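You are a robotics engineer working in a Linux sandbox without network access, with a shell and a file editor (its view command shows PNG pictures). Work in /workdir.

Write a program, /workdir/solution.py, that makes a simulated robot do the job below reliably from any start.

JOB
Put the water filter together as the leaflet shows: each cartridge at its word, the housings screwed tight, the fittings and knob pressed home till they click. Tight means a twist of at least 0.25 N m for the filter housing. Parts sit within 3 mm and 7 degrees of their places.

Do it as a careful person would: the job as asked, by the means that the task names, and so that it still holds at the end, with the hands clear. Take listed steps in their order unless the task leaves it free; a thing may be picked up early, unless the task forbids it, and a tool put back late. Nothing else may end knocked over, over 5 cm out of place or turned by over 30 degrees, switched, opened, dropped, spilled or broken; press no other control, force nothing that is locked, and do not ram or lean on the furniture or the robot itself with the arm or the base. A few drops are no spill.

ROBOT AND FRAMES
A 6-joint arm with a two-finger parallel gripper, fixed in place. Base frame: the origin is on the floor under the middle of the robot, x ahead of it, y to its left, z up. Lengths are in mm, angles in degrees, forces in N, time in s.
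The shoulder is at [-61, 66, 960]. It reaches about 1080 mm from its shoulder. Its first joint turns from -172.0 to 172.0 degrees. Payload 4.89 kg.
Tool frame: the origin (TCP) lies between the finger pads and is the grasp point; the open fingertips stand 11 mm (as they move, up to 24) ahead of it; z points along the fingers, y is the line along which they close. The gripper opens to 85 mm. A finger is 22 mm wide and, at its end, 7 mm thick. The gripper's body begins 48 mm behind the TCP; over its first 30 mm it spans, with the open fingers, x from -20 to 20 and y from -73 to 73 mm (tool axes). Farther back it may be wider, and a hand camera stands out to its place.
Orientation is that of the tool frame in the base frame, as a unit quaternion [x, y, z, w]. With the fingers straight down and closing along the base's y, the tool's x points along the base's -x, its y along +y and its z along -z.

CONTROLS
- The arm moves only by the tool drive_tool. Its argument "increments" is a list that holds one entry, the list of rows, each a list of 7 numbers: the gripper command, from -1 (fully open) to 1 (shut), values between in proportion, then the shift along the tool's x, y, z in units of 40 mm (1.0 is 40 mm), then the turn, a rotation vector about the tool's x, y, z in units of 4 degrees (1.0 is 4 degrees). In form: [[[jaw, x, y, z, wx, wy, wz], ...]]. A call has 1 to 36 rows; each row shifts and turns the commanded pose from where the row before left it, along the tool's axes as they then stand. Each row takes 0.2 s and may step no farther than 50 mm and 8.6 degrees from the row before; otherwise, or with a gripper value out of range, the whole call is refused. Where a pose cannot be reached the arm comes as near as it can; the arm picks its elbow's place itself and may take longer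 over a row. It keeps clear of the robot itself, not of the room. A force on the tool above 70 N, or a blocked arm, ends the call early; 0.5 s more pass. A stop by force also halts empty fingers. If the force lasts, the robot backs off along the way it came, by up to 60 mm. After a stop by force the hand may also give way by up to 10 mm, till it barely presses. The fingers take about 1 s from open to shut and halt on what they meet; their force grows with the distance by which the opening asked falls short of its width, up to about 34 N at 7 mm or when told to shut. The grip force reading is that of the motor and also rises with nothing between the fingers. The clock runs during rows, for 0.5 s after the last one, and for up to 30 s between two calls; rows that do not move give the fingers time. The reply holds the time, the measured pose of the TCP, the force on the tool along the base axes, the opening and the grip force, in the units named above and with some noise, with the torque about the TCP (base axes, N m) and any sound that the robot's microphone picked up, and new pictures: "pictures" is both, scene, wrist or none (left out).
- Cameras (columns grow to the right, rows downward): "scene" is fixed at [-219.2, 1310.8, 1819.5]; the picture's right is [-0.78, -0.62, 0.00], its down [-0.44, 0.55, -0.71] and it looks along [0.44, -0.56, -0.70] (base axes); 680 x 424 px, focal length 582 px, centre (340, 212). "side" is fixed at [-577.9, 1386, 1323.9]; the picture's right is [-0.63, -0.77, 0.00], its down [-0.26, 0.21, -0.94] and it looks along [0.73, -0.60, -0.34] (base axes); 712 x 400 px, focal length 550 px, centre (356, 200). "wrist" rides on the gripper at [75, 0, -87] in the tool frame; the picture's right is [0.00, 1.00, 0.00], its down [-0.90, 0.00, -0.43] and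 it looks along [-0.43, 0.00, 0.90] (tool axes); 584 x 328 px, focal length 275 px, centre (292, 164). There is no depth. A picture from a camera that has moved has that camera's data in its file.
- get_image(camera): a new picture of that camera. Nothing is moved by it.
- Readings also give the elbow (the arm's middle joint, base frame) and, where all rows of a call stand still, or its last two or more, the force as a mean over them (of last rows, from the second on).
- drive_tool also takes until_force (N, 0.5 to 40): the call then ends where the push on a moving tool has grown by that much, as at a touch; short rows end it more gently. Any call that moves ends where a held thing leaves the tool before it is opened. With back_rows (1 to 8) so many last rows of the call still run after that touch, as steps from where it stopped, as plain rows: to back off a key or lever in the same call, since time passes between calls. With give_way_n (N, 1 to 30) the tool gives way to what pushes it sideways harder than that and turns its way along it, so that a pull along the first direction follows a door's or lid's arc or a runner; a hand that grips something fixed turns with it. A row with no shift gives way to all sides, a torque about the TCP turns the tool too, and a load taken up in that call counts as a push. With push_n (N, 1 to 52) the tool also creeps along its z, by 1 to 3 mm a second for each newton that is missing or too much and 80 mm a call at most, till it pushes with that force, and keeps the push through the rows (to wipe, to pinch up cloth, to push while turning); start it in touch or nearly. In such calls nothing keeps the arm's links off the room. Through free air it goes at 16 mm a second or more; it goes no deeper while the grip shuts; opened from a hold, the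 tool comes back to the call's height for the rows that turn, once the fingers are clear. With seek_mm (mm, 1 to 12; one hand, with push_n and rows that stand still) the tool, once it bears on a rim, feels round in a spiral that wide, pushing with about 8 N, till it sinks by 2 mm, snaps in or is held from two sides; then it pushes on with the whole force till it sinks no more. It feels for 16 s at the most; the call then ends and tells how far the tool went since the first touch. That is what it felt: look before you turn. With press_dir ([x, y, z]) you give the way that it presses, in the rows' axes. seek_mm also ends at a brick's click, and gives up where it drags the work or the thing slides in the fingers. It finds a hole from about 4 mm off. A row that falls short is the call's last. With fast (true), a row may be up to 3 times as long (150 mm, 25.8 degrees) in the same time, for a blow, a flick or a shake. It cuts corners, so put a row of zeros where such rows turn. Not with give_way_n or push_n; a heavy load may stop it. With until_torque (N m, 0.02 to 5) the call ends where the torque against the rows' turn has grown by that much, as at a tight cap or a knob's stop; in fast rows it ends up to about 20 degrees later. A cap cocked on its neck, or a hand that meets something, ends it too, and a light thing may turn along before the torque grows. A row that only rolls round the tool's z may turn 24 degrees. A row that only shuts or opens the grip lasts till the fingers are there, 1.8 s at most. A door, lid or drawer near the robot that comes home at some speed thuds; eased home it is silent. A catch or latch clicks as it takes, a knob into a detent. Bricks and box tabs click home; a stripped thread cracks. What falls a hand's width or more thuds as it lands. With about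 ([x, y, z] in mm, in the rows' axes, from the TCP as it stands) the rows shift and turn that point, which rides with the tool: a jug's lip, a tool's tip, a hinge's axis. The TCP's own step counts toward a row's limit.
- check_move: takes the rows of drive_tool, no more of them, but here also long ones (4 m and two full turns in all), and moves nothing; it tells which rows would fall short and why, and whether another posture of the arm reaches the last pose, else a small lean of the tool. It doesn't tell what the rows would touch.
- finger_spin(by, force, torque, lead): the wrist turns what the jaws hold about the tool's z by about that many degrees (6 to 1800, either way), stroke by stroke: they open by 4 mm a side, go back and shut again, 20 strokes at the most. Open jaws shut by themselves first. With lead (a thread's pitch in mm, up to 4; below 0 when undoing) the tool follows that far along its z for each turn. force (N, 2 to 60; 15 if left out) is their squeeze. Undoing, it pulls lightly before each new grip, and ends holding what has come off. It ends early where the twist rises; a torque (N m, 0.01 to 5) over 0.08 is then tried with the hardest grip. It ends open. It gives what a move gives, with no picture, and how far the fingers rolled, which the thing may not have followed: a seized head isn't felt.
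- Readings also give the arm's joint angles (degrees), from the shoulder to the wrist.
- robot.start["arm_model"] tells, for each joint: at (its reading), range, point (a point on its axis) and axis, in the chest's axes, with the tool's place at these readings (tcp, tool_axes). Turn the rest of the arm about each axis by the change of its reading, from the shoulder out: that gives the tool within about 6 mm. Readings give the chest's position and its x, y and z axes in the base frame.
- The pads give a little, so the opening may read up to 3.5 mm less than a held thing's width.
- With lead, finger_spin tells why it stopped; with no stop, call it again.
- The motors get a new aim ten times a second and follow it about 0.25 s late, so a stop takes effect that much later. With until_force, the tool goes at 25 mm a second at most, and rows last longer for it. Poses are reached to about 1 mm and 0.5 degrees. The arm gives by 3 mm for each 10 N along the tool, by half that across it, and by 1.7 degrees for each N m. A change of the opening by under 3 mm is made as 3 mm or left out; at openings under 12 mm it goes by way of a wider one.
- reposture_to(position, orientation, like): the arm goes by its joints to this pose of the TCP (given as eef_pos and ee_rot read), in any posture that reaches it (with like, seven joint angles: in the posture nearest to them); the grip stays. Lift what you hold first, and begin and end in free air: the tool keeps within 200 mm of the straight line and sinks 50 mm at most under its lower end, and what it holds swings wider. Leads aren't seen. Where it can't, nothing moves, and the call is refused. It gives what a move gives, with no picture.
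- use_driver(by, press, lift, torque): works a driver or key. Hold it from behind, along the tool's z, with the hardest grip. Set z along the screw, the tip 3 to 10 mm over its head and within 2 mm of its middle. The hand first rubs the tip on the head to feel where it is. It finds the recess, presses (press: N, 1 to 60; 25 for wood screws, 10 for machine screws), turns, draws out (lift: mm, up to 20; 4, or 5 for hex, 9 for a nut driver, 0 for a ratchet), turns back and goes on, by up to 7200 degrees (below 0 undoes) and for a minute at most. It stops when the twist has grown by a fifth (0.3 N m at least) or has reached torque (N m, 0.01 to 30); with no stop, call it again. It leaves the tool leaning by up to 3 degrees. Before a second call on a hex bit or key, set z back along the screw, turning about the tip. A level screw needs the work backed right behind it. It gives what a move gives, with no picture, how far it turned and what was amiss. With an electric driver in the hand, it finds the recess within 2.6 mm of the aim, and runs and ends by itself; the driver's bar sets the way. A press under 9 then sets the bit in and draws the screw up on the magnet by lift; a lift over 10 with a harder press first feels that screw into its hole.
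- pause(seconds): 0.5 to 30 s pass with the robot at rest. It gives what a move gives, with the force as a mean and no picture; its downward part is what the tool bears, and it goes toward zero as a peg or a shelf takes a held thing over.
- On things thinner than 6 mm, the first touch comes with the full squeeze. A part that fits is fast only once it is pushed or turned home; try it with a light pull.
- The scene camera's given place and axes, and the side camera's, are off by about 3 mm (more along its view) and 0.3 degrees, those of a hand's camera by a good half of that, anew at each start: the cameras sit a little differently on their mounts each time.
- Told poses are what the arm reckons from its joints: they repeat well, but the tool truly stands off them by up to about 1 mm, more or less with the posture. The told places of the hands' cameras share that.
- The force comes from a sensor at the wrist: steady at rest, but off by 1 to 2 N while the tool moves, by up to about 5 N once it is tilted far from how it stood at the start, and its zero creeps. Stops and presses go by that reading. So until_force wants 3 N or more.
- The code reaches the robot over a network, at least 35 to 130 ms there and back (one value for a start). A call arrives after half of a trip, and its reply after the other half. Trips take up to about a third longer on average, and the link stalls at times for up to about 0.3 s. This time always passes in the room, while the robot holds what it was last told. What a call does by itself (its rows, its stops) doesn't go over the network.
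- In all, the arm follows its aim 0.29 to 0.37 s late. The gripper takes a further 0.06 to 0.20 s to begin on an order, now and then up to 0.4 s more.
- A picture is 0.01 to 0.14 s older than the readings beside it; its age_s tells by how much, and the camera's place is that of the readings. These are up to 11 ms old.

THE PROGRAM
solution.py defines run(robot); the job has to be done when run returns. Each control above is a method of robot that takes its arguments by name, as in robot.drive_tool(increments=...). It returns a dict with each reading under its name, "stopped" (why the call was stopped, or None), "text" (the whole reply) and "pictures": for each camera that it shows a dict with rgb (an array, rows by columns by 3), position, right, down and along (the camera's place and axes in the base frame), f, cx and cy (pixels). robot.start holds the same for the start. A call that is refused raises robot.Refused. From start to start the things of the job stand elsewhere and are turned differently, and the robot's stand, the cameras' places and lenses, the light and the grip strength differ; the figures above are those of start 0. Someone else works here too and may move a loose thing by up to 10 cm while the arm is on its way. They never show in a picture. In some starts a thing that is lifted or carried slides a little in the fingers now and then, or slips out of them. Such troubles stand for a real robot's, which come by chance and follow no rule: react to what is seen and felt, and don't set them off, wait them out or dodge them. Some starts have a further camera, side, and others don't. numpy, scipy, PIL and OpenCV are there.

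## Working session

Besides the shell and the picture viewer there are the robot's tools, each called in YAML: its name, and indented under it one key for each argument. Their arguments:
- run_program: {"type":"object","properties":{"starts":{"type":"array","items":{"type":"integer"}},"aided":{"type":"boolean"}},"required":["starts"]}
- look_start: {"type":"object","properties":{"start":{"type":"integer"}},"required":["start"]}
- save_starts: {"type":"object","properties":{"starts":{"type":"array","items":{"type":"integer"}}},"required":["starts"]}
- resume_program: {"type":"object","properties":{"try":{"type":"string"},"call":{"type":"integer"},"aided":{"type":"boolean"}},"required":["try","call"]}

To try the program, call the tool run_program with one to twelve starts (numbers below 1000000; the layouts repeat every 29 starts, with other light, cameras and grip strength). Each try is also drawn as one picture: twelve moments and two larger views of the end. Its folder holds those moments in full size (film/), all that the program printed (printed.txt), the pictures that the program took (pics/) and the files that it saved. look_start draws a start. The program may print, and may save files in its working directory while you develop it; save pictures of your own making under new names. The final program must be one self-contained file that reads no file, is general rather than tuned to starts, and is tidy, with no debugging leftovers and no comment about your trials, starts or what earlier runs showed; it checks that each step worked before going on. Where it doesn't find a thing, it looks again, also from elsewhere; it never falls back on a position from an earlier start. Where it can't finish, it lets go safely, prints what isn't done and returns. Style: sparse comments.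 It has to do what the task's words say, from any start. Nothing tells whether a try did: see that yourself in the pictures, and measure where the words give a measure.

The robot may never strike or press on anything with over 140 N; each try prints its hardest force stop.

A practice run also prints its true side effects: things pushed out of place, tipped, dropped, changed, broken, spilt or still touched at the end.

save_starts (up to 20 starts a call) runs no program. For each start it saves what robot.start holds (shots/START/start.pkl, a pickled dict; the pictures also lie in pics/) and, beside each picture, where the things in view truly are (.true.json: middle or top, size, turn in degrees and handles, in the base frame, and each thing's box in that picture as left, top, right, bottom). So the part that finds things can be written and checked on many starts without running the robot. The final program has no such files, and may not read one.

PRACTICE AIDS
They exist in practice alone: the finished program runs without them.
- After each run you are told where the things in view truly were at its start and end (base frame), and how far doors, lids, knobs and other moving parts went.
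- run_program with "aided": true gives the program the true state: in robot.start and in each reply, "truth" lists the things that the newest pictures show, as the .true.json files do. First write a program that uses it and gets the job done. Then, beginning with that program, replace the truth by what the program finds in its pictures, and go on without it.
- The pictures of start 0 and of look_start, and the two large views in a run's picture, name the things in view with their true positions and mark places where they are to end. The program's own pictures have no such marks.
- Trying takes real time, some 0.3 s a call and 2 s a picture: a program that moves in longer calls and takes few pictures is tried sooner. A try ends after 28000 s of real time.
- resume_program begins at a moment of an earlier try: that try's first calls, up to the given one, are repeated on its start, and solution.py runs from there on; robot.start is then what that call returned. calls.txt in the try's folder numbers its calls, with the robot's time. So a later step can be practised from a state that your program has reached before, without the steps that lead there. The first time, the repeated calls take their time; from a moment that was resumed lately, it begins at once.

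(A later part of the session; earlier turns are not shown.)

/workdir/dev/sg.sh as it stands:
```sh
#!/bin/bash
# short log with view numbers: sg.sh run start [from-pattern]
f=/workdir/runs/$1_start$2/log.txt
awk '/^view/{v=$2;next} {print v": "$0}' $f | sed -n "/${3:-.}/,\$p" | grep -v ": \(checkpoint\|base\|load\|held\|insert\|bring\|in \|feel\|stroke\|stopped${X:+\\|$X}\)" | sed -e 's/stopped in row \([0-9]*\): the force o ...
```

```bash
cd /workdir; cat src/d_arm.py; cd dev; X=confirm W=190 ./sg.sh 035 303
```

```text
# ---------------------------------------------------------------- the arm

HUB, STAND_CORNER = np.array([60., 0, 960]), np.array([155., 210, 800])
MAST, MAST_HEAD = np.array([-90., -177]), 1425
UPPER_ARM, FOREARM, SIDESTEP, WRIST, HAND = 425, 392, 134, 100, 242
LINK_GIRTH = 62
DOWN = np.diag([-1., 1, -1])
ROW_SHIFT, ROW_TURN = 47, 8.2


class Posture:
    """The elbow-up posture for tool poses T."""

    def __init__(self, T):
        self.T = T
        self.centre = T[..., :3, 3] - HAND * T[..., :3, 2]
        w = self.centre - HUB
        rho = np.maximum(np.hypot(w[..., 0], w[..., 1]), SIDESTEP + 1)
        slew = heading(w) - np.degrees(np.arcsin(SIDESTEP / rho))
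        R = turn(Z, slew)
        M = np.swapaxes(R, -1, -2) @ T[..., :3, :3] @ DOWN
        pitch = np.arctan2(M[..., 0, 2], M[..., 2, 2])
        self.angles = np.stack([slew, np.degrees(pitch), -np.degrees(np.arcsin(np.clip(M[..., 1, 2], -1, 1))),
                                np.degrees(np.arctan2(M[..., 1, 0], M[..., 1, 1]))], -1)
        self.out, self.side = R[..., 0], R[..., 1]
        self.run = np.sqrt(rho ** 2 - SIDESTEP ** 2) - WRIST * np.cos(pitch)
        self.rise = w[..., 2] + WRIST * np.sin(pitch)
        self.span = np.hypot(self.run, self.rise)

    def links(self):
        """Points along the forearm, then along the wrist."""
        span = np.clip(self.span, 60, UPPER_ARM + FOREARM)
        lift = np.arctan2(self.rise, self.run) + np.arccos(
            np.clip((UPPER_ARM ** 2 + span ** 2 - FOREARM ** 2) / (2 * UPPER_ARM * span), -1, 1))
        elbow = HUB + UPPER_ARM * (np.cos(lift)[..., None] * self.out + np.sin(lift)[..., None] * Z)
        end = HUB + self.run[..., None] * self.out + self.rise[..., None] * Z
        knee = end + SIDESTEP * self.side
        points = [elbow + t * (end - elbow) for t in np.linspace(0, 1, 9)]
        points += [end + t * (knee - end) for t in (.33, .66, 1)]
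        points += [knee + t * (self.centre - knee) for t in (-.2, .5, 1)]
        return np.stack(points + [self.centre - 20 * self.T[..., :3, 2]], -2)

    def possible(self):
        slew, pitch, yaw, roll = np.moveaxis(self.angles, -1, 0)
        parts = apply(self.T, [(0, 0, 0), (0, 0, -80), (70, 0, -100), (0, 0, -150)])
        links = self.links
        gap = np.linalg.norm(parts[..., None, :] - links[..., None, :9, :], axis=-1).min((-1, -2))
        points = np.concatenate([links, parts], -2)
        girth = np.where(np.isin(np.arange(points.shape[-2]), range(2, 6)), 72, 92) + 150 * (points[..., 2] > MAST_HEAD)
        from_mast = (np.linalg.norm(points[..., :2] - MAST, axis=-1) - girth).min(-1)
        from_stand = np.linalg.norm(np.maximum(np.abs(links) - STAND_CORNER, 0), axis=-1).min(-1)
        forearm = links[..., 8, :] - links[..., 0, :]
        bend = np.degrees(np.arctan2((forearm * self.out).sum(-1), forearm[..., 2])) % 360 - pitch
        return ((self.span < 812) & (self.span > 190) & (self.run > 140) & (np.abs(slew) < 125) & (bend < 269)
                & (pitch > -100) & (pitch < 85) & (np.abs(yaw) < 68) & (np.abs(roll) < 170)
                & (gap > 118) & (from_mast > 0) & (from_stand > 72))


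def orientation(angles):
    slew, pitch, yaw, roll = np.moveaxis(angles, -1, 0)
    return turn(Z, slew) @ turn(Y, pitch) @ turn(X, yaw) @ turn(Z, roll) @ DOWN


def between(A, B, step=ROW_SHIFT, twist=ROW_TURN, back=0):
    """Poses from after A to B. The point that lies back mm up the tool goes straight, and the
    wrist keeps within its joints' ranges."""
    a, b = Posture(A).angles, Posture(B).angles
    start, end = apply(A, -back * Z), apply(B, -back * Z)
    slight = Rotation.from_matrix(A[:3, :3].T @ B[:3, :3])
    n = 1
    while True:
        t = (np.arange(n + 1) / n)[:, None]
        if slight.magnitude() < .2 and abs(a[3] - b[3]) < 180:
            R = A[:3, :3] @ Rotation.from_rotvec(t * slight.as_rotvec()).as_matrix()
        else:
            R = orientation(a + t * (b - a))
        poses = frame(R, start + t * (end - start) + back * R[..., 2])
        worst = max(apart(poses[:-1], poses[1:]).max() / twist,
                    np.linalg.norm(np.diff(poses[:, :3, 3], axis=0), axis=1).max() / step)
        if worst <= 1:
            return poses[1:]
        n = max(n + 1, int(n * worst))


def backed(T, distance):
    return T @ shift(0, 0, -distance)


class Arm:
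    """Drives the tool through poses and keeps track of where it has been told to be."""

    def __init__(self, robot):
        self.robot, self.heard = robot, []
        self.read(robot.start)
        self.aim, self.jaws = self.pose.copy(), min(self.opening, 85)
        self.mount = inv(self.pose) @ camera_pose(robot.start['pictures']['wrist'])

    def read(self, reply):
        self.reply = reply
        self.pose = frame(Rotation.from_quat(reply['ee_rot']).as_matrix(), reply['eef_pos'])
        self.opening, self.stopped = reply['opening'], reply.get('stopped')
        self.force = np.array(reply.get('mean force', reply['ft_force']), float)
        self.moment = np.array(reply['moment'], float)
        lines = reply.get('text', '').split('\n')
        self.heard += [line for line in lines if line.startswith('heard')]
        self.fell_short = any(line.startswith('out of reach') for line in lines)

    def follow(self, steps, look=False, loaded=False, **options):
        """Run through steps, each a pose or an opening of the jaws. False if that was cut short."""
        rows, aims, aim = [], [], self.aim
        for step in steps:
            if np.ndim(step):
                delta, aim = inv(aim) @ step, step
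            else:
                delta, self.jaws = np.eye(4), float(np.clip(step, 0, 85))
            rows.append([1 - 2 * self.jaws / 85, *(delta[:3, 3] / 40).tolist(),
                         *(Rotation.from_matrix(delta[:3, :3]).as_rotvec(degrees=True) / 4).tolist()])
            aims.append(aim)
        for first in range(0, len(rows), 36):
            last = min(first + 36, len(rows))
            shown = {'pictures': 'wrist'} if look and last == len(rows) else {}
            self.read(self.robot.drive_tool(increments=[rows[first:last]], **shown, **options))
            self.aim = aims[last - 1]
            off = inv(self.aim) @ self.pose
            lag, twist = off[:3, 3], Rotation.from_matrix(off[:3, :3]).as_rotvec()
            if self.stopped:
                self.aim = self.pose.copy()
                return False
            if loaded and not self.fell_short:
                continue
            if np.linalg.norm(lag) > 4 or np.linalg.norm(twist) > .05:
                note('SHORT', np.round(lag, 1), self.reply['text'][:600].replace('\n', ' | '))  #dbg
                self.aim = self.pose.copy()
                return False
            self.aim = self.aim @ frame(Rotation.from_rotvec(.25 * twist).as_matrix(), .25 * lag)
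        return True

    def line(self, T, step=ROW_SHIFT, **options):
        return self.follow(list(between(self.aim, T, step)), **options)

    def grip(self, width, **options):
        return self.follow([width], **options)

    def view(self):
        picture = (self.reply.get('pictures') or {}).get('wrist')
        return View(picture or self.robot.get_image(camera='wrist')['pictures']['wrist'], self.mount, self.opening)
12: survey [(leaf, 1.0), (bloc, 0.69), (rack, 0.54), (hous, 0.77), (hous, 0.7), (hous, 0.63), (mine, 0.54), (carb, 0.69), (silt, 0.81), (seal, 0.81), (seal, 0.82), (seal, 0.78), (link, 0.73)
12: CARRY housing ([-197, 179. , 28. ]) t 90 y -139.4) to ([-176, 134, 27]) t 90 y 180.0) aside cost 20.0 gape 74.3 tilts [33. 21]
14: pick housing short 0.6 None opening 53.6 56.3 F [0.29 -1.1 -0]
17: CARRY seal ([-91, -120, 12. ]) t 0 y 0.0) to ([-86, 32, 28]) t 0 y -30.0) seated cost 11.6 gape 24.5 tilts [0. 0]
19: pick seal short 0.7 None opening 6.4 6.5 F [0.02 0.5 0]
22: seated seal 0.67 1 [0. -1.1 0. 0. ]
22: DONE seal 104.5
22: CARRY seal ([-3, -122, 12]) t 0 y -0.0) to ([0, 32, 28]) t 0 y 30.0) seated cost 11.6 gape 24.5 tilts [0. 0]
24: pick seal short 0.5 stopped in row 1: the held thing left the tool; the commanded pose is now the measured one opening 0.0 6.5 F [-0.72 0.1 2]
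24: seek seal [554.22 -428.31 754]
28: admit seal 0.8 True ([-1, -121, 12]) t 0 y -0.0)
28: CARRY seal ([-1, -121, 12]) t 0 y -0.0) to ([0, 32, 28]) t 0 y 15.0) seated cost 11.6 gape 24.5 tilts [0. 0]
30: pick seal short 0.7 None opening 6.4 6.5 F [-0.38 0.39 0]
33: seated seal 0.67 1 [0.1 -1.1 0. 0. ]
33: DONE seal 146.9
33: CARRY seal ([83, -124. , 12]) t 0 y 0.0) to ([86, 32, 28]) t 0 y 30.0) seated cost 11.6 gape 24.5 tilts [0. 0]
35: pick seal short 0.5 None opening 6.4 6.5 F [-0.24 0.5 0]
38: seated seal 0.67 1 [0.1 -1. 0. 0. ]
38: DONE seal 166.0
38: CARRY silt ([-21, 141, -0]) t 0 y 0.1) to ([-86, 32, 28]) t 0 y 30.0) seated cost 1.2 gape 55.0 tilts [0. 0]
40: pick silt short 0.4 None opening 37.1 37 F [-0.8 0.05 -0]
43: seated silt 0.89 1 [0. 0.2 0.2 0. ]
43: DONE silt 191.0
43: CARRY carbon ([-196, -117, 0]) t 0 y 0.0) to ([0, 32, 28]) t 0 y -30.0) seated cost 1.2 gape 55.0 tilts [0. 0]
45: pick carbon short 0.6 None opening 37.1 37 F [-0.36 -0.37 0]
48: seated carbon 0.9 1 [0. -0. 0.5 0. ]
48: DONE carbon 217.1
48: CARRY mineral ([-197, -7, 0. ]) t 0 y 0.0) to ([86, 32, 28]) t 0 y 30.0) seated cost 1.4 gape 55.0 tilts [15. 15]
50: pick mineral short 0.9 None opening 37.1 37 F [-0.24 0.71 -0]
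53: seated mineral 0.65 1 [0. 0.1 0.2 0. ]
53: DONE mineral 243.4
53: CARRY housing ([-177, 134, 27]) t 90 y 179.7) to ([4, 144, 27]) t 90 y 0.1) aside cost 17.0 gape 74.3 tilts [33. 30]
55: pick housing short 1.2 None opening 56.0 56.3 F [-0.4 -0.49 -1]
58: CARRY housing ([4. , 152, 27]) t 90 y 0.6) to ([0, 32, 40]) t 0 y 180.0) seated cost 4.1 gape 74.3 tilts [38. 52]
60: pick housing short 0.5 None opening 56.0 56.3 F [-0.73 -1.42 -0.3 ]
63: seated housing 0.65 1 [0. -1.1 0.2 0. ]
64: seated housing 0.66 1 [0. 1.2 0.5 0. ]
65: seated housing 0.63 1 [0. 1.4 0.5 0. ]
65: DONE housing 369.1
65: CARRY housing ([-299, 32, -0]) t 0 y 0.0) to ([-86, 32, 40]) t 0 y -0.0) seated cost 2.4 gape 74.3 tilts [30. 30]
67: pick housing short 1.6 None opening 56.8 56.3 F [-0.12 -0.94 -1]
70: seated housing 0.67 1 [0.1 -0.8 0.1 0. ]
71: seated housing 0.68 1 [0. 1. 0.5 0. ]
72: seated housing 0.59 1 [0. 0.7 0.5 0. ]
72: DONE housing 451.7
72: CARRY housing ([-255, -50, 28. ]) t 90 y -165.3) to ([-305. , -44, 27]) t 90 y -0.1) aside cost 16.2 gape 74.3 tilts [15. 0]
74: pick housing short 1.2 None opening 56.3 56.3 F [0.08 0.73 -1]
77: CARRY housing ([-305. , -46, 27]) t 90 y 0.2) to ([86, 32, 40]) t 0 y -120.0) seated cost 4.2 gape 74.3 tilts [30. 60]
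79: pick housing short 0.6 None opening 56.3 56.3 F [-0.28 -0.83 -1]
82: seated housing 0.61 1 [0.1 -0.2 0.2 0. ]
83: seated housing 0.68 1 [0. 1.1 0.5 0. ]
84: seated housing 0.6 1 [0. 1.3 0.6 0. ]
84: DONE housing 573.5
84: CARRY link ([238, -160, 0]) t 0 y 128.9) to ([-54, -42, 28]) t 0 y -0.0) seated cost 6.0 gape 53.9 tilts [15. 15]
86: pick link short 0.6 None opening 42.0 41.9 F [-0.5 0.38 0.2 ]
89: seated link 0.57 1 [0. 0. 0.2 1. ]
90: seated link 0.52 1 [0. -0.1 0.2 0]
90: press 34 [-0.2 -1.5 0] F@17 [-1.6 0.8 2] []
91: seated link 0.56 1 [0. -0. 0.4 0]
91: DONE link 610.9
91: CARRY link ([220, 183, -0]) t 0 y 147.9) to ([54, -42, 28]) t 0 y 180.0) seated cost 2.4 gape 59.9 tilts [0. 0]
93: pick link short 1.2 None opening 42.0 41.9 F [-0.53 0.59 -0.2 ]
96: seated link 0.52 1 [0.1 0. 0.4 0]
97: seated link 0.5 1 [0.1 0. 0.5 0]
97: press 34 [0.5 -0.9 0] F@16 [-1.4 0.4 3] []
98: seated link 0.51 1 [0.1 0.5 0.3 0]
98: DONE link 645.4
98: CARRY stopper ([303, 211, 7]) t 90 y 60.9) to ([184, -147, 8]) t 90 y 90.1) aside cost 14.3 gape 33.8 tilts [10. 10]
100: pick stopper short 1.8 None opening 15.9 15.8 F [-1.01 -0.07 -0]
103: CARRY stopper ([184, -147, 8]) t 90 y 91.1) to ([-100, -42, 28]) t 0 y 30.0) seated cost 7.7 gape 33.8 tilts [45. 45]
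105: pick stopper short 1.0 None opening 15.7 15.8 F [-0.33 0.05 -0]
108: seated stopper 0.66 1 [0. 0.7 0.1 0. ]
109: seated stopper 0.58 1 [0.1 1.6 0.3 0. ]
109: press 26 [0.2 -0.1 0] F@14 [-1. 0. 1] [heard: snap]
110: seated stopper 0.57 1 [0. 1. 0.2 0. ]
110: DONE stopper 702.8
110: CARRY elbow ([380, 41, 7]) t 89 y -138.9) to ([235, -152, 8]) t 90 y 90.1) aside cost 30.4 gape 51.0 tilts [10. 10]
112: pick elbow short 1.3 None opening 33.1 33 F [-0.25 0.43 -0]
115: CARRY elbow ([234, -152, 8]) t 90 y 90.1) to ([-130, -42, 28]) t 0 y 135.0) seated cost 23.4 gape 45.0 tilts [52. 38]
117: pick elbow short 0.4 None opening 33.1 33 F [-0.46 -0.24 0]
120: seated elbow 0.61 1 [0.1 0.3 0.4 145]
120: CARRY elbow ([-130. , -41, 28]) t 0 y 145.7) to ([-130, -42, 28]) t 0 y 135.0) seated cost 15.3 gape 28.0 tilts [30. 30]
121: seated elbow 0.51 1 [0. 0.9 0.3 137]
121: CARRY elbow ([-130. , -42. , 28]) t 0 y 137.8) to ([-130, -42, 28]) t 0 y -0.0) seated cost 11.6 gape 23.0 tilts [15. 15]
122: seated elbow 0.63 1 [0. 0.9 0.2 137]
123: seated elbow 0.68 1 [0.1 0.3 0.9 137]
123: pick elbow short 0.4 None opening 15.9 16 F [0.34 -0.47 -0]
126: seated elbow 0.76 1 [0.1 0.1 0.7 0]
127: seated elbow 0.66 1 [0.1 3.1 0.7 -0]
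127: press 26 [0.3 -0.8 1] F@16 [-1.1 0.6 2] [heard: snap]
128: seated elbow 0.68 1 [0.1 -0.8 1. -1. ]
128: DONE elbow 792.6
128: CARRY gauge ([148, 185, -0]) t 0 y -0.0) to ([0, -42, 28]) t 0 y 0.0) seated cost 2.0 gape 51.3 tilts [0. 0]
129: CARRY gauge ([148, 185, -0]) t 0 y -24.8) to ([0, -42, 28]) t 0 y -0.0) seated cost 2.0 gape 51.3 tilts [0. 0]
131: pick gauge short 0.6 None opening 33.6 33.3 F [-0.28 0.13 0]
134: seated gauge 0.69 1 [0. 1.8 0.1 0]
135: seated gauge 0.71 1 [0. 2.3 0.2 0]
135: press 26 [-0.3 -0.2 -0] F@16 [-0.8 0. 2] [heard: snap]
136: seated gauge 0.7 1 [0. 1.5 0.1 -0]
136: DONE gauge 830.5
136: CARRY knob ([348. , -142, 0]) t 0 y 0.1) to ([98, -42, 30]) t 0 y -120.0) seated cost 5.0 gape 43.9 tilts [15. 15]
138: pick knob short 0.8 None opening 25.5 25.9 F [-0.57 -0.09 0]
147: seated knob 0.79 1 [0.2 -1.3 0.6 0. ]
148: seated knob 0.62 1 [0.2 -0.3 0.4 0. ]
148: press 26 [0. -0.2 -0] F@14 [-0.4 0.2 1] [heard: snap]
149: seated knob 0.43 1 [0.1 -0.8 0.2 0. ]
149: DONE knob 928.1
149: CARRY spout ([401, -24, 12]) t 94 y -145.9) to ([130, -42, 28]) t 0 y 45.0) seated cost 15.2 gape 26.8 tilts [24. 70]
151: pick spout short 0.9 None opening 8.7 8.8 F [-0.1 1.59 2]
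153: dropped stopped in row 4: the held thing left the tool; the commanded pose is now the measured one 0.0 [heard: snap]
153: seek spout [404.3 -529. 814]
157: admit spout 0.21 False ([-4, -136. , 12]) t 77 y -2.8)
159: admit spout 0.17 False ([113, -88, 26]) t 98 y -164.3)
161: admit spout 0.27 False ([-113, -63, 33]) t 85 y -0.2)
163: admit spout 0.3 False ([131. , -58, 47]) t 90 y -177.6)
175: admit spout 0.38 False ([108, -67, 57]) t 95 y -179.3)
177: admit spout 0.34 False ([116, -66, 31]) t 90 y -178.9)
189: admit spout 0.47 False ([78, -57, 26]) t 2 y -89.2)
189: REVIEW
199: shares [(spou, 0.27)]
201: admit spout 0.38 False ([58, -47, 27]) t 17 y -91.5)
203: admit spout 0.28 False ([112, -67. , 51]) t 89 y -179.5)
205: admit spout 0.35 False ([118, -66, 34]) t 92 y -179.5)
205: seek spout None
217: admit spout 0.36 False ([113. , -67, 51]) t 93 y -179.6)
219: admit spout 0.24 False ([489, -67, 25]) t 1 y -74.2)
231: admit spout 0.49 False ([83, -57, 24]) t 1 y -89.2)
231: CARRY spout ([83, -57, 24]) t 1 y -89.2) to ([130, -42, 28]) t 0 y -0.0) seated cost 3.1 gape 26.8 tilts [1. 0]
232: seek spout [489.86 -492.62 827]
236: admit spout 0.12 True ([153, -182, 4]) t 90 y -16.8)
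238: admit spout 0.31 False ([132, -37, 31]) t 20 y 89.1)
240: admit spout 0.26 False ([140. , 49, 43]) t 86 y -90.7)
252: admit spout 0.4 False ([112, -67, 55]) t 93 y -179.8)
254: admit spout 0.36 False ([120, -68, 31]) t 100 y 178.9)
266: admit spout 0.48 False ([80, -57, 23]) t 2 y -89.4)
```

```bash
cd /workdir; grep -n -A40 "CARRY spout" runs/035_start303/log.txt | cut -c1-220 | head -70; grep -n "" runs/035_start303/calls.txt | sed -n 320,345p
```

```text
519:CARRY spout (array([401.2, -24.3,  12.3]), 'tilt', 94.0, 'yaw', -145.9) to (array([130., -42.,  28.]), 'tilt', 0.0, 'yaw', 45.0) seated cost 15.2 gape 26.8 tilts [24. 70.]
520-view 150 [ 226. -483.  867.] 934.1
521-confirm spout 0.54 [ 0.6 -0.7 -0. ] 0.3
522-view 151 [ 205. -498.  812.] 935.5
523-confirm spout 0.58 [-0.2 -0.6  0. ] 0.2
524-pick spout short 0.9 None opening 8.7 8.8 F [-0.1   1.59  2.49]
525-view 152 [ 190. -508.  773.] 939.6
526-held 0.59 [-0.2  0.6 -0. ][0.3 0.5 0.2]
527-bring True 18 None 8.7
528-view 153 [ 404. -528.  839.] 944.1
529-load spout 0.54 [-0.3  0.1 -0.2][ 0.2  0.5 -0.1] slid 0.6 [ 0.1 -0.2 -1.1][-0.8  3.   0.4] 
530-base 0.33 122 [-0.3  0.7  0.1] -0.21
531-insert spout 0 0
532-feel 11.8 sunk 3.6 [-0.07 -2.8   1.93]
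533-dropped stopped in row 4: the held thing left the tool; the commanded pose is now the measured one 0.0 ['heard: snap']
534-seek spout [ 404.3 -529.   814.5]
535-view 154 [ 353. -617.  955.] 957.2
536-view 155 [ 482. -622.  974.] 958.6
537-view 156 [ 476. -506.  884.] 962.5
538-view 157 [ 558. -489.  899.] 963.7
539-admit spout 0.21 False (array([  -4.5, -136. ,   12.8]), 'tilt', 77.9, 'yaw', -2.8)
540-view 158 [ 528. -465.  898.] 970.3
541-view 159 [ 568. -488.  899.] 971.5
542-admit spout 0.17 False (array([113.4, -88.6,  26.3]), 'tilt', 98.3, 'yaw', -164.3)
543-view 160 [ 548. -549.  916.] 984.3
544-view 161 [ 658. -566.  924.] 985.9
545-admit spout 0.27 False (array([-113.4,  -63.3,   33.9]), 'tilt', 85.7, 'yaw', -0.2)
546-view 162 [ 519. -556.  943.] 993.5
547-view 163 [ 559. -580.  945.] 994.7
548-admit spout 0.3 False (array([131. , -58.4,  47.7]), 'tilt', 90.9, 'yaw', -177.6)
549-view 164 [ 139. -755. 1003.] 1004.5
550-view 165 [ 132. -536. 1004.] 1007.1
551-view 166 [ 312. -521. 1004.] 1009.6
552-view 167 [ 320. -699. 1006.] 1012.1
553-view 168 [ 440. -731. 1000.] 1014.3
554-view 169 [ 492. -515. 1005.] 1016.1
555-view 170 [ 662. -521. 1004.] 1017.9
556-view 171 [ 622. -680. 1002.] 1019.7
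557-view 172 [ 721. -648.  975.] 1021.1
558-view 173 [ 783. -492. 1002.] 1022.7
559-view 174 [ 559. -519.  941.] 1053.3
--
629:CARRY spout (array([ 83.6, -57.3,  24.4]), 'tilt', 1.4, 'yaw', -89.2) to (array([130., -42.,  28.]), 'tilt', 0.0, 'yaw', -0.0) seated cost 3.1 gape 26.8 tilts [1. 0.]
630-view 232 [ 495. -489.  991.] 1341.1
631-confirm spout 0.26 [-2.7  4.1  0. ] 0.7
632-seek spout [ 489.86 -492.62  827.25]
633-view 233 [ 509. -493.  977.] 1343.1
634-view 234 [ 448. -594.  974.] 1344.5
635-view 235 [ 320. -383.  894.] 1350.5
636-view 236 [ 320. -430.  895.] 1351.7
637-admit spout 0.12 True (array([ 153.8, -182.8,    4.9]), 'tilt', 90.0, 'yaw', -16.8)
638-view 237 [ 336. -486.  970.] 1368.9
639-view 238 [ 387. -576.  983.] 1370.3
640-admit spout 0.31 False (array([132.7, -37.3,  31.1]), 'tilt', 20.6, 'yaw', 89.1)
641-view 239 [ 412. -580.  944.] 1377.0
642-view 240 [ 390. -629.  944.] 1378.2
643-admit spout 0.26 False (array([140. ,  49.1,  43.8]), 'tilt', 86.0, 'yaw', -90.7)
644-view 241 [ 138. -755. 1004.] 1388.9
645-view 242 [ 133. -534. 1003.] 1390.9
646-view 243 [ 313. -520. 1004.] 1392.6
647-view 244 [ 319. -701. 1006.] 1394.3
648-view 245 [ 440. -731. 1000.] 1395.6
649-view 246 [ 493. -515. 1004.] 1397.6
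650-view 247 [ 662. -522. 1005.] 1400.1
651-view 248 [ 623. -679. 1003.] 1402.5
652-view 249 [ 722. -647.  975.] 1403.9
653-view 250 [ 784. -491. 1001.] 1405.7
654-view 251 [ 557. -520.  940.] 1438.5
655-view 252 [ 595. -499.  945.] 1439.9
656-admit spout 0.4 False (array([112.1, -67.6,  55.2]), 'tilt', 93.5, 'yaw', -179.8)
320:320 871.5 s drive_tool
321:321 872.6 s drive_tool
322:322 873.8 s drive_tool
323:323 874.7 s drive_tool
324:324 875.9 s drive_tool
325:325 877.2 s drive_tool
326:326 878.4 s drive_tool
327:327 879.6 s drive_tool
328:328 881.3 s drive_tool
329:329 882.6 s drive_tool
330:330 883.9 s drive_tool
331:331 885.0 s drive_tool
332:332 886.5 s drive_tool
333:333 887.8 s drive_tool
334:334 888.7 s drive_tool
335:335 889.9 s drive_tool
336:336 891.1 s drive_tool
337:337 892.2 s drive_tool
338:338 893.4 s drive_tool
339:339 895.1 s drive_tool
340:340 896.4 s drive_tool
341:341 897.6 s drive_tool
342:342 899.0 s drive_tool
343:343 900.7 s drive_tool
344:344 902.0 s drive_tool
345:345 902.9 s drive_tool
```

```bash
cd /workdir; cat src/i_bench.py; cat dev/vw.py
```

```text
# ---------------------------------------------------------------- keeping track of the bench

class Changed(Exception):
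    """Things are not as they were taken to be, so the step has to be planned anew."""


class Stuck(Exception):
    """The job can't go on."""


KIT = [(HOUSING, 3), *((kind, 1) for kind in CARTRIDGES[::-1]), (SEAL, 3), (LINK, 2), (ELBOW, 1), (STOPPER, 1),
       (GAUGE, 1), (KNOB, 1), (SPOUT, 1)]
TOUR = ((420, 150), (420, -70), (240, -80), (240, 170), (60, 170), (60, -80), (-110, -70), (-110, 150), (-290, 130),
        (-290, -60))
AREA = np.array([(-420, -290), (480, 370)])


def weights(axes, shifts, turns):
    """A fit's 6 x 6 prior weight from weights along and about three axes."""
    return linalg.block_diag(axes @ np.diag(shifts) @ axes.T, axes @ np.diag(turns) @ axes.T)


class Bench:
    """Knows where things are, and moves the hand about to look at them."""

    def __init__(self, robot):
        self.arm, self.error = Arm(robot), np.eye(4)
        self.base, self.loose, self.fitted, self.failures = None, [], [], []
        self.frame, self.strange, self.cover, self.disturbed = None, None, 0, False

    def things(self, *without):
        fitted = [Thing(site.kind, self.base.T @ site.home) for site in self.fitted]
        return [thing for thing in [self.base, *self.loose, *fitted] if thing not in without]

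    def space(self, *without):
        heights = stamped(np.maximum(self.strange, self.cover), self.frame, self.things(*without))
        return Space(self.frame, heights, self.failures)

    def view(self):
        view = self.arm.view()
        view.correct(self.error)
        note('view', len(PICS), np.round(view.tool[:3, 3]), self.arm.reply['t'])  #dbg
        PICS.append(0)  #dbg
        return view

    def travel(self, space, T, width):
        """Bring the empty hand to pose T with that opening, and take a view. None if there is no way."""
        arm = self.arm
        path = space.way(arm.aim, T, min(width, arm.opening))
        if path is None:
            return None
        jaws = [width] if abs(width - arm.jaws) > 1 else []
        if not arm.follow(jaws + path if width < arm.opening else path + jaws, look=True):
            note('travel cut', arm.reply['text'], T, arm.pose)  #dbg
            self.failures.append(T)
            arm.line(moved(arm.aim, 30 * Z), 15)
            return None
        return self.view()

    def look_at(self, target, distance, space=None, facing=None, tilt=0):
        """A view of a point, if possible with the camera's side of the hand facing that way."""
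        space, width = space or self.space(), max(self.arm.opening, 50)
        for reach in (distance, distance + 50, distance + 120):
            poses, tilts = lookouts(self.arm.mount, target, reach)
            cost = effort(self.arm.aim, poses) + .35 * np.abs(tilts - tilt)
            if facing is not None:
                cost += .15 * angle(poses[:, :3, 0] * [1, 1, 0], facing)
            order = np.argsort(cost)[:300]
            for index in order[space.free(poses[order], width, WIDE)][:3]:
                view = self.travel(space, poses[index], width)
                if view:
                    return view
        return None

    def look_round(self, target, distance):
        """Views of a point from two sides."""
        space = self.space()
        first = self.look_at(target, distance, space, tilt=15)
        aside = self.arm.aim[:3, 1] * [1, 1, 0] * distance / 3
        second = self.look_at(target + aside, distance, space) or self.look_at(target - aside, distance, space)
        return [view for view in (first, second) if view]

    def tour(self, stops, space):
        views = [self.look_at(apply(self.frame, (x, y, 0)), 370, space, -self.frame[:3, 1]) for x, y in stops]
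        return [view for view in views if view]

    def first_sight(self):
        """The base's pose from the first pictures, or from views to either side."""
        arm = self.arm
        pictures = arm.robot.start['pictures']
        T = find_base([self.view()]) if 'wrist' in pictures else None
        if T is None:
            T = find_base([View(picture) for name, picture in pictures.items() if name != 'wrist'])
        slew = Posture(arm.aim).angles[0]
        if slew < -100:
            arm.line(nudge(arm.aim, np.radians([0, 0, 0, 0, 0, -100 - slew]), HUB))
        start = moved(arm.aim, max(TABLE + 350 - arm.aim[2, 3], 0) * Z)
        for degrees in (90, 180, -90, 0):
            if T is None:
                arm.line(start @ spin(degrees), look=True)
                T = find_base([self.view()])
        if T is None:
            raise Stuck('the filter base was not found')
        return T

    def survey(self):
        """Look over the whole bench, calibrate the hand camera on the base, and find the kit."""
        T = self.frame = self.first_sight()
        self.base, self.strange = Thing(BASE, T), first_heights(T)
        self.cover = first_cover(T, self.arm.aim)
        space = self.space()
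        views = self.tour(TOUR, space)
        T = fit(BASE.solid, T, views, (10, 10, 8, 6, 4), prior=level(T))
        close = [self.look_at(apply(T, 30 * Z), 280, space, side * T[:3, 0], 20) for side in (-1, 1)]
        views += [view for view in close if view]
        T = fit(BASE.solid, T, views, (8, 8, 6, 6, 5, 4, 4, 3, 3, 2, 2, 1.5, 1.5), prior=level(T), camera=True)
        self.error, self.frame, self.base = views[0].error, T, Thing(BASE, T)
        self.loose = find_leaflet(views, T)
        chart = Chart(views[:], T, *AREA)
        for kind, count in [(BLOCK, 1), (RACK, 1), *KIT]:
            self.loose += chart.find(kind, kind.rests[:2], self.things(), count)
        note('survey', [(t.kind.name[:4], round(float(t.share), 2)) for t in self.loose])  #dbg
        views += [View(picture) for name, picture in self.arm.robot.start['pictures'].items() if name == 'scene']
        self.strange = strange_heights(views, T, self.things(), False)
        self.take_stock(chart)
        self.strange = strange_heights(views, T, self.things(), all(self.count(kind) == count for kind, count in KIT))

    def review(self):
        """Look over the bench again, for a part that falls may knock others about."""
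        note('REVIEW')  #dbg
        self.cover, self.disturbed = 60, False
        views = self.tour(TOUR, self.space())
        self.refind_base(views)
        for thing in self.loose:
            near, others = best_views(views, thing, 4), screens(self.things(), thing)
            if near and thing.kind.fans and not thing.site:
                thing.share = support(settle(thing, near, others, 2), near, others)
        note('shares', [(t.kind.name[:4], round(float(t.share), 2)) for t in self.loose if t.share < .48])  #dbg
        self.take_stock(Chart(views, self.frame, *AREA))

    def take_stock(self, chart):
        """Look closely at the parts that showed poorly, and search for those that are missing."""
        self.cover = 60
        for thing in [thing for thing in self.loose if thing.kind.fans and thing.share < .48]:
            self.loose.remove(thing)
            self.admit(thing)
        for kind, count in KIT:
            if self.count(kind) < count:
                self.search(chart, kind, count - self.count(kind))
        self.cover = 0

    def count(self, kind):
        return sum(thing.kind is kind for thing in self.things())

    def admit(self, thing, lenience=0):
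        """Look closely at what may be a thing, and take it up if it is one."""
        self.loose.append(thing)
        views = self.look_round(thing.place, 190 + thing.kind.radius)
        self.loose.remove(thing)
        if not views:
            return None
        others = screens(self.things(), thing)
        thing.slack = 3
        lengthwise = moved(np.eye(4), np.outer(np.arange(-.6, .6, .016) * thing.kind.radius, thing.T[:3, 2]))
        if thing.kind in CARTRIDGES and abs(thing.T[2, 2]) < .7:
            thing.T = scan(thing.kind.solid, settle(thing, views, others).T, views, lengthwise, others)

        def refined(start):
            return settle(settle(start, views, others), views, others, 2)

        def shown(fitted):
            wedged = any(fitted.meets(other, .5) for other in self.things())
            return support(fitted, views, others) + .08 * fitted.rests - .08 * wedged

        fits = [refined(thing)]
        if shown(fits[0]) < .55 or thing.kind is SPOUT:
            fits.append(max(map(refined, tipped(thing)), key=shown))
        fits += [settle(rest, views, others, 2) for start in (thing, *fits) if (rest := at_rest(start, self.frame))]
        thing = max(fits, key=lambda fitted: shown(fitted) + .04 * (fitted is fits[0]))
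        thing.slack, share = min(thing.slack, .2), support(thing, views, others)
        resting = thing.rests  #dbg
        note('admit', thing.kind.name, round(share, 2), bool(resting), self.local(thing.T))  #dbg
        if share < (.38 - lenience if thing.rests else .43) or any(thing.meets(other) for other in self.things()):
            return None
        self.loose.append(thing)
        thing.strayed = True
        return thing

    def search(self, chart, kind, count=1, mirages=(), lenience=0):
        """Find things of a kind in a chart, however they lie, but not where mirages of them are."""
        found, mirages = [], list(mirages)
        chart.blank([thing for thing in self.things() if thing.kind is kind])
        for rests, slack in ((kind.rests, .01), (odd_rests(kind), 3)):
            for thing in chart.find(kind, rests, self.things() + mirages, count + 1, enough=.27, slack=slack):
                if len(found) < count:
                    found += filter(None, [self.admit(thing, lenience)])
            if len(found) == count:
                break
        return found

    def seek(self, kind, near=None, mirages=()):
        """Find a thing that has gone astray: near a point, else anywhere on the bench."""
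        note('seek', kind.name, near)  #dbg
        self.cover = 100 if kind.radius > 40 else 45
        try:
            found = []
            if near is not None:
                centre = apply(inv(self.frame), near) * [1, 1, 0]
                views = self.look_round(apply(self.frame, centre), 340)
                low, high = np.clip([centre[:2] - 190, centre[:2] + 190], *AREA)
                found = self.search(Chart(views, self.frame, low, high), kind, 1, mirages) if views else []
            for offset, lenience in (((0, 0), 0), ((-45, 40), .07)):
                if not found:
                    views = self.tour(np.add(TOUR, offset), self.space())
                    found = self.search(Chart(views, self.frame, *AREA), kind, 1, mirages, lenience)
            return found[0] if found else None
        finally:
            self.cover = 0

    def lose(self, thing, near):
        self.loose.remove(thing)
        found = self.seek(thing.kind, near, [thing] if thing.doubts > 2 else [])
        if found:
            found.doubts = thing.doubts + (np.linalg.norm(found.place - thing.place) < 6)
            found.rolls, found.laid = thing.rolls, thing.laid and np.linalg.norm(found.place - thing.place) < 15
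        raise Changed

    def confirm(self, thing, views):
        """Refit a thing to close views of it, and make sure that its neighbours are still in place."""
        others = screens(self.things(thing), thing)
        seen = settle(thing, views, others)
        share = support(seen, views[-1:], others)
        note('confirm', thing.kind.name, round(share, 2), np.round(seen.place - thing.place, 1), round(float(apart(seen.T, thing.T)), 1))  #dbg
        if share < .27 and thing.doubts < 2:
            self.lose(thing, thing.place)
        if share >= .27:
            thing.T = seen.T
        for other in self.loose:
            gap = np.linalg.norm(other.place - thing.place) - other.kind.radius
            if other is not thing and other.kind.fans and not other.doubts and gap < 130:
                share, length = match(other.kind.solid, other.T, views[-1], screens(self.things(), other, 150), 3)
                if length > 45 and share < .13:
                    note('neighbour', other.kind.name, round(share, 2), length)  #dbg
                    self.lose(other, other.place)

    def sight_base(self, view, spot, others=()):
        """The base's pose as this view has it around a spot on it."""
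        T = self.base.T
        others = [*others, *screens(self.things(), self.base, 0)]
        prior = T, apply(T, spot), weights(np.eye(3), (8, 8, 8), (3e6, 3e6, 2e5))
        seen = fit(BASE.solid, T, [view], (3.5, 3, 2.5, 2, 1.5, 1.5), others, prior)
        share, length = match(BASE.solid, seen, view, others, 1.5)
        note('base', round(share, 2), length, np.round(apply(inv(T) @ seen, spot) - spot, 1), round(float(heading((inv(T) @ seen)[:3, 0])), 2))  #dbg
        if length < 60 or length < 125 and .16 < share < .3:
            return T
        if share < .3:
            return None
        self.base.T = frame(turn(Z, heading(seen[:3, 0])), (*seen[:2, 3], TABLE))
        return seen

    def refind_base(self, views):
        T = find_base(views)
        T = self.base.T if T is None else T
        others = screens(self.things(), self.base, 0)
        self.base.T = fit(BASE.solid, T, views, (10, 8, 6, 4, 3, 2, 1.5), others, level(T))

    def local(self, T):  #dbg
        T = inv(self.base.T) @ T  #dbg
        return np.round(T[:3, 3], 1), 'tilt', round(float(angle(T[:3, 2], Z)), 1), 'yaw', round(float(heading(T[:3, 0] if abs(T[2, 2]) > .7 else T[:3, 2])), 1)  #dbg
from rp import *
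r=Run(sys.argv[1],sys.argv[2]);k=float(sys.argv[4]);ims=[]
for i in sys.argv[5:]:
    im=cv2.resize(pic(r.files[r.map[int(i)]])['rgb'][...,::-1],None,fx=k,fy=k,interpolation=cv2.INTER_AREA if k<1 else cv2.INTER_CUBIC).copy();cv2.putText(im,i,(3,14),0,.5,(0,255,255),1);ims.append(im)
save(ims,int(sys.argv[3]))
```

```bash
cd /workdir; sed -n 288,316p src/j_job.py; cd dev; python3 vw.py 035 303 2 1.2 152 153 154 155; grep -n "" ../runs/035_start303/calls.txt | sed -n 368,385p
```

```text
        part.T = self.arm.pose @ held
        part.T = moved(part.T, (target[2, 3] - part.T[2, 3]) * Z * bool(view))
        view = self.let_go(part, held)
        if site:
            self.check_seated(part, site, view)
            return
        resting, part.doubts, part.laid = at_rest(part, self.frame), 0, True
        if not resting:
            self.lose(part, part.place)
        part.T, part.slack = resting.T, resting.slack
        self.confirm(part, [view])

    def enter(self, part, width, home, site):
        """Lower a held part towards the tool pose home, feeling its way down a chamfer. Whether it went in."""
        arm, free = self.arm, self.arm.force
        for _ in range(5):
            self.lower(moved(home, (site.drop - 3.5) * Z), width, part)
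            height = arm.pose[2, 3] - home[2, 3]
            if height < site.drop + 3.5:
                note('in', round(height, 1), arm.stopped, arm.force - free, arm.heard)  #dbg
                return True
            arm.follow([moved(arm.aim, -3.2 * Z)] * 3, loaded=True)
            push, sunk = (arm.force - free) * [1, 1, 0], height - (arm.pose[2, 3] - home[2, 3])
            note('feel', round(height, 1), 'sunk', round(sunk, 1), arm.force - free)  #dbg
            if np.linalg.norm(push) < (1.1 if height < site.mouth - 2 else 2) and sunk < 1:
                break
            home = moved(home, unit(push) * min(np.linalg.norm(push) / 2.6, 1.1))
            arm.line(moved(home, (height - sunk - 1) * Z), loaded=True)
        return False
368:368 951.9 s drive_tool
369:369 953.4 s drive_tool
370:370 957.2 s drive_tool
371:371 958.6 s drive_tool
372:372 962.5 s drive_tool
373:373 963.7 s drive_tool
374:374 970.3 s drive_tool
375:375 971.5 s drive_tool
376:376 984.3 s drive_tool
377:377 985.9 s drive_tool
378:378 993.5 s drive_tool
379:379 994.7 s drive_tool
380:380 1004.5 s drive_tool
381:381 1007.1 s drive_tool
382:382 1009.6 s drive_tool
383:383 1012.1 s drive_tool
384:384 1014.3 s drive_tool
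385:385 1016.1 s drive_tool
```

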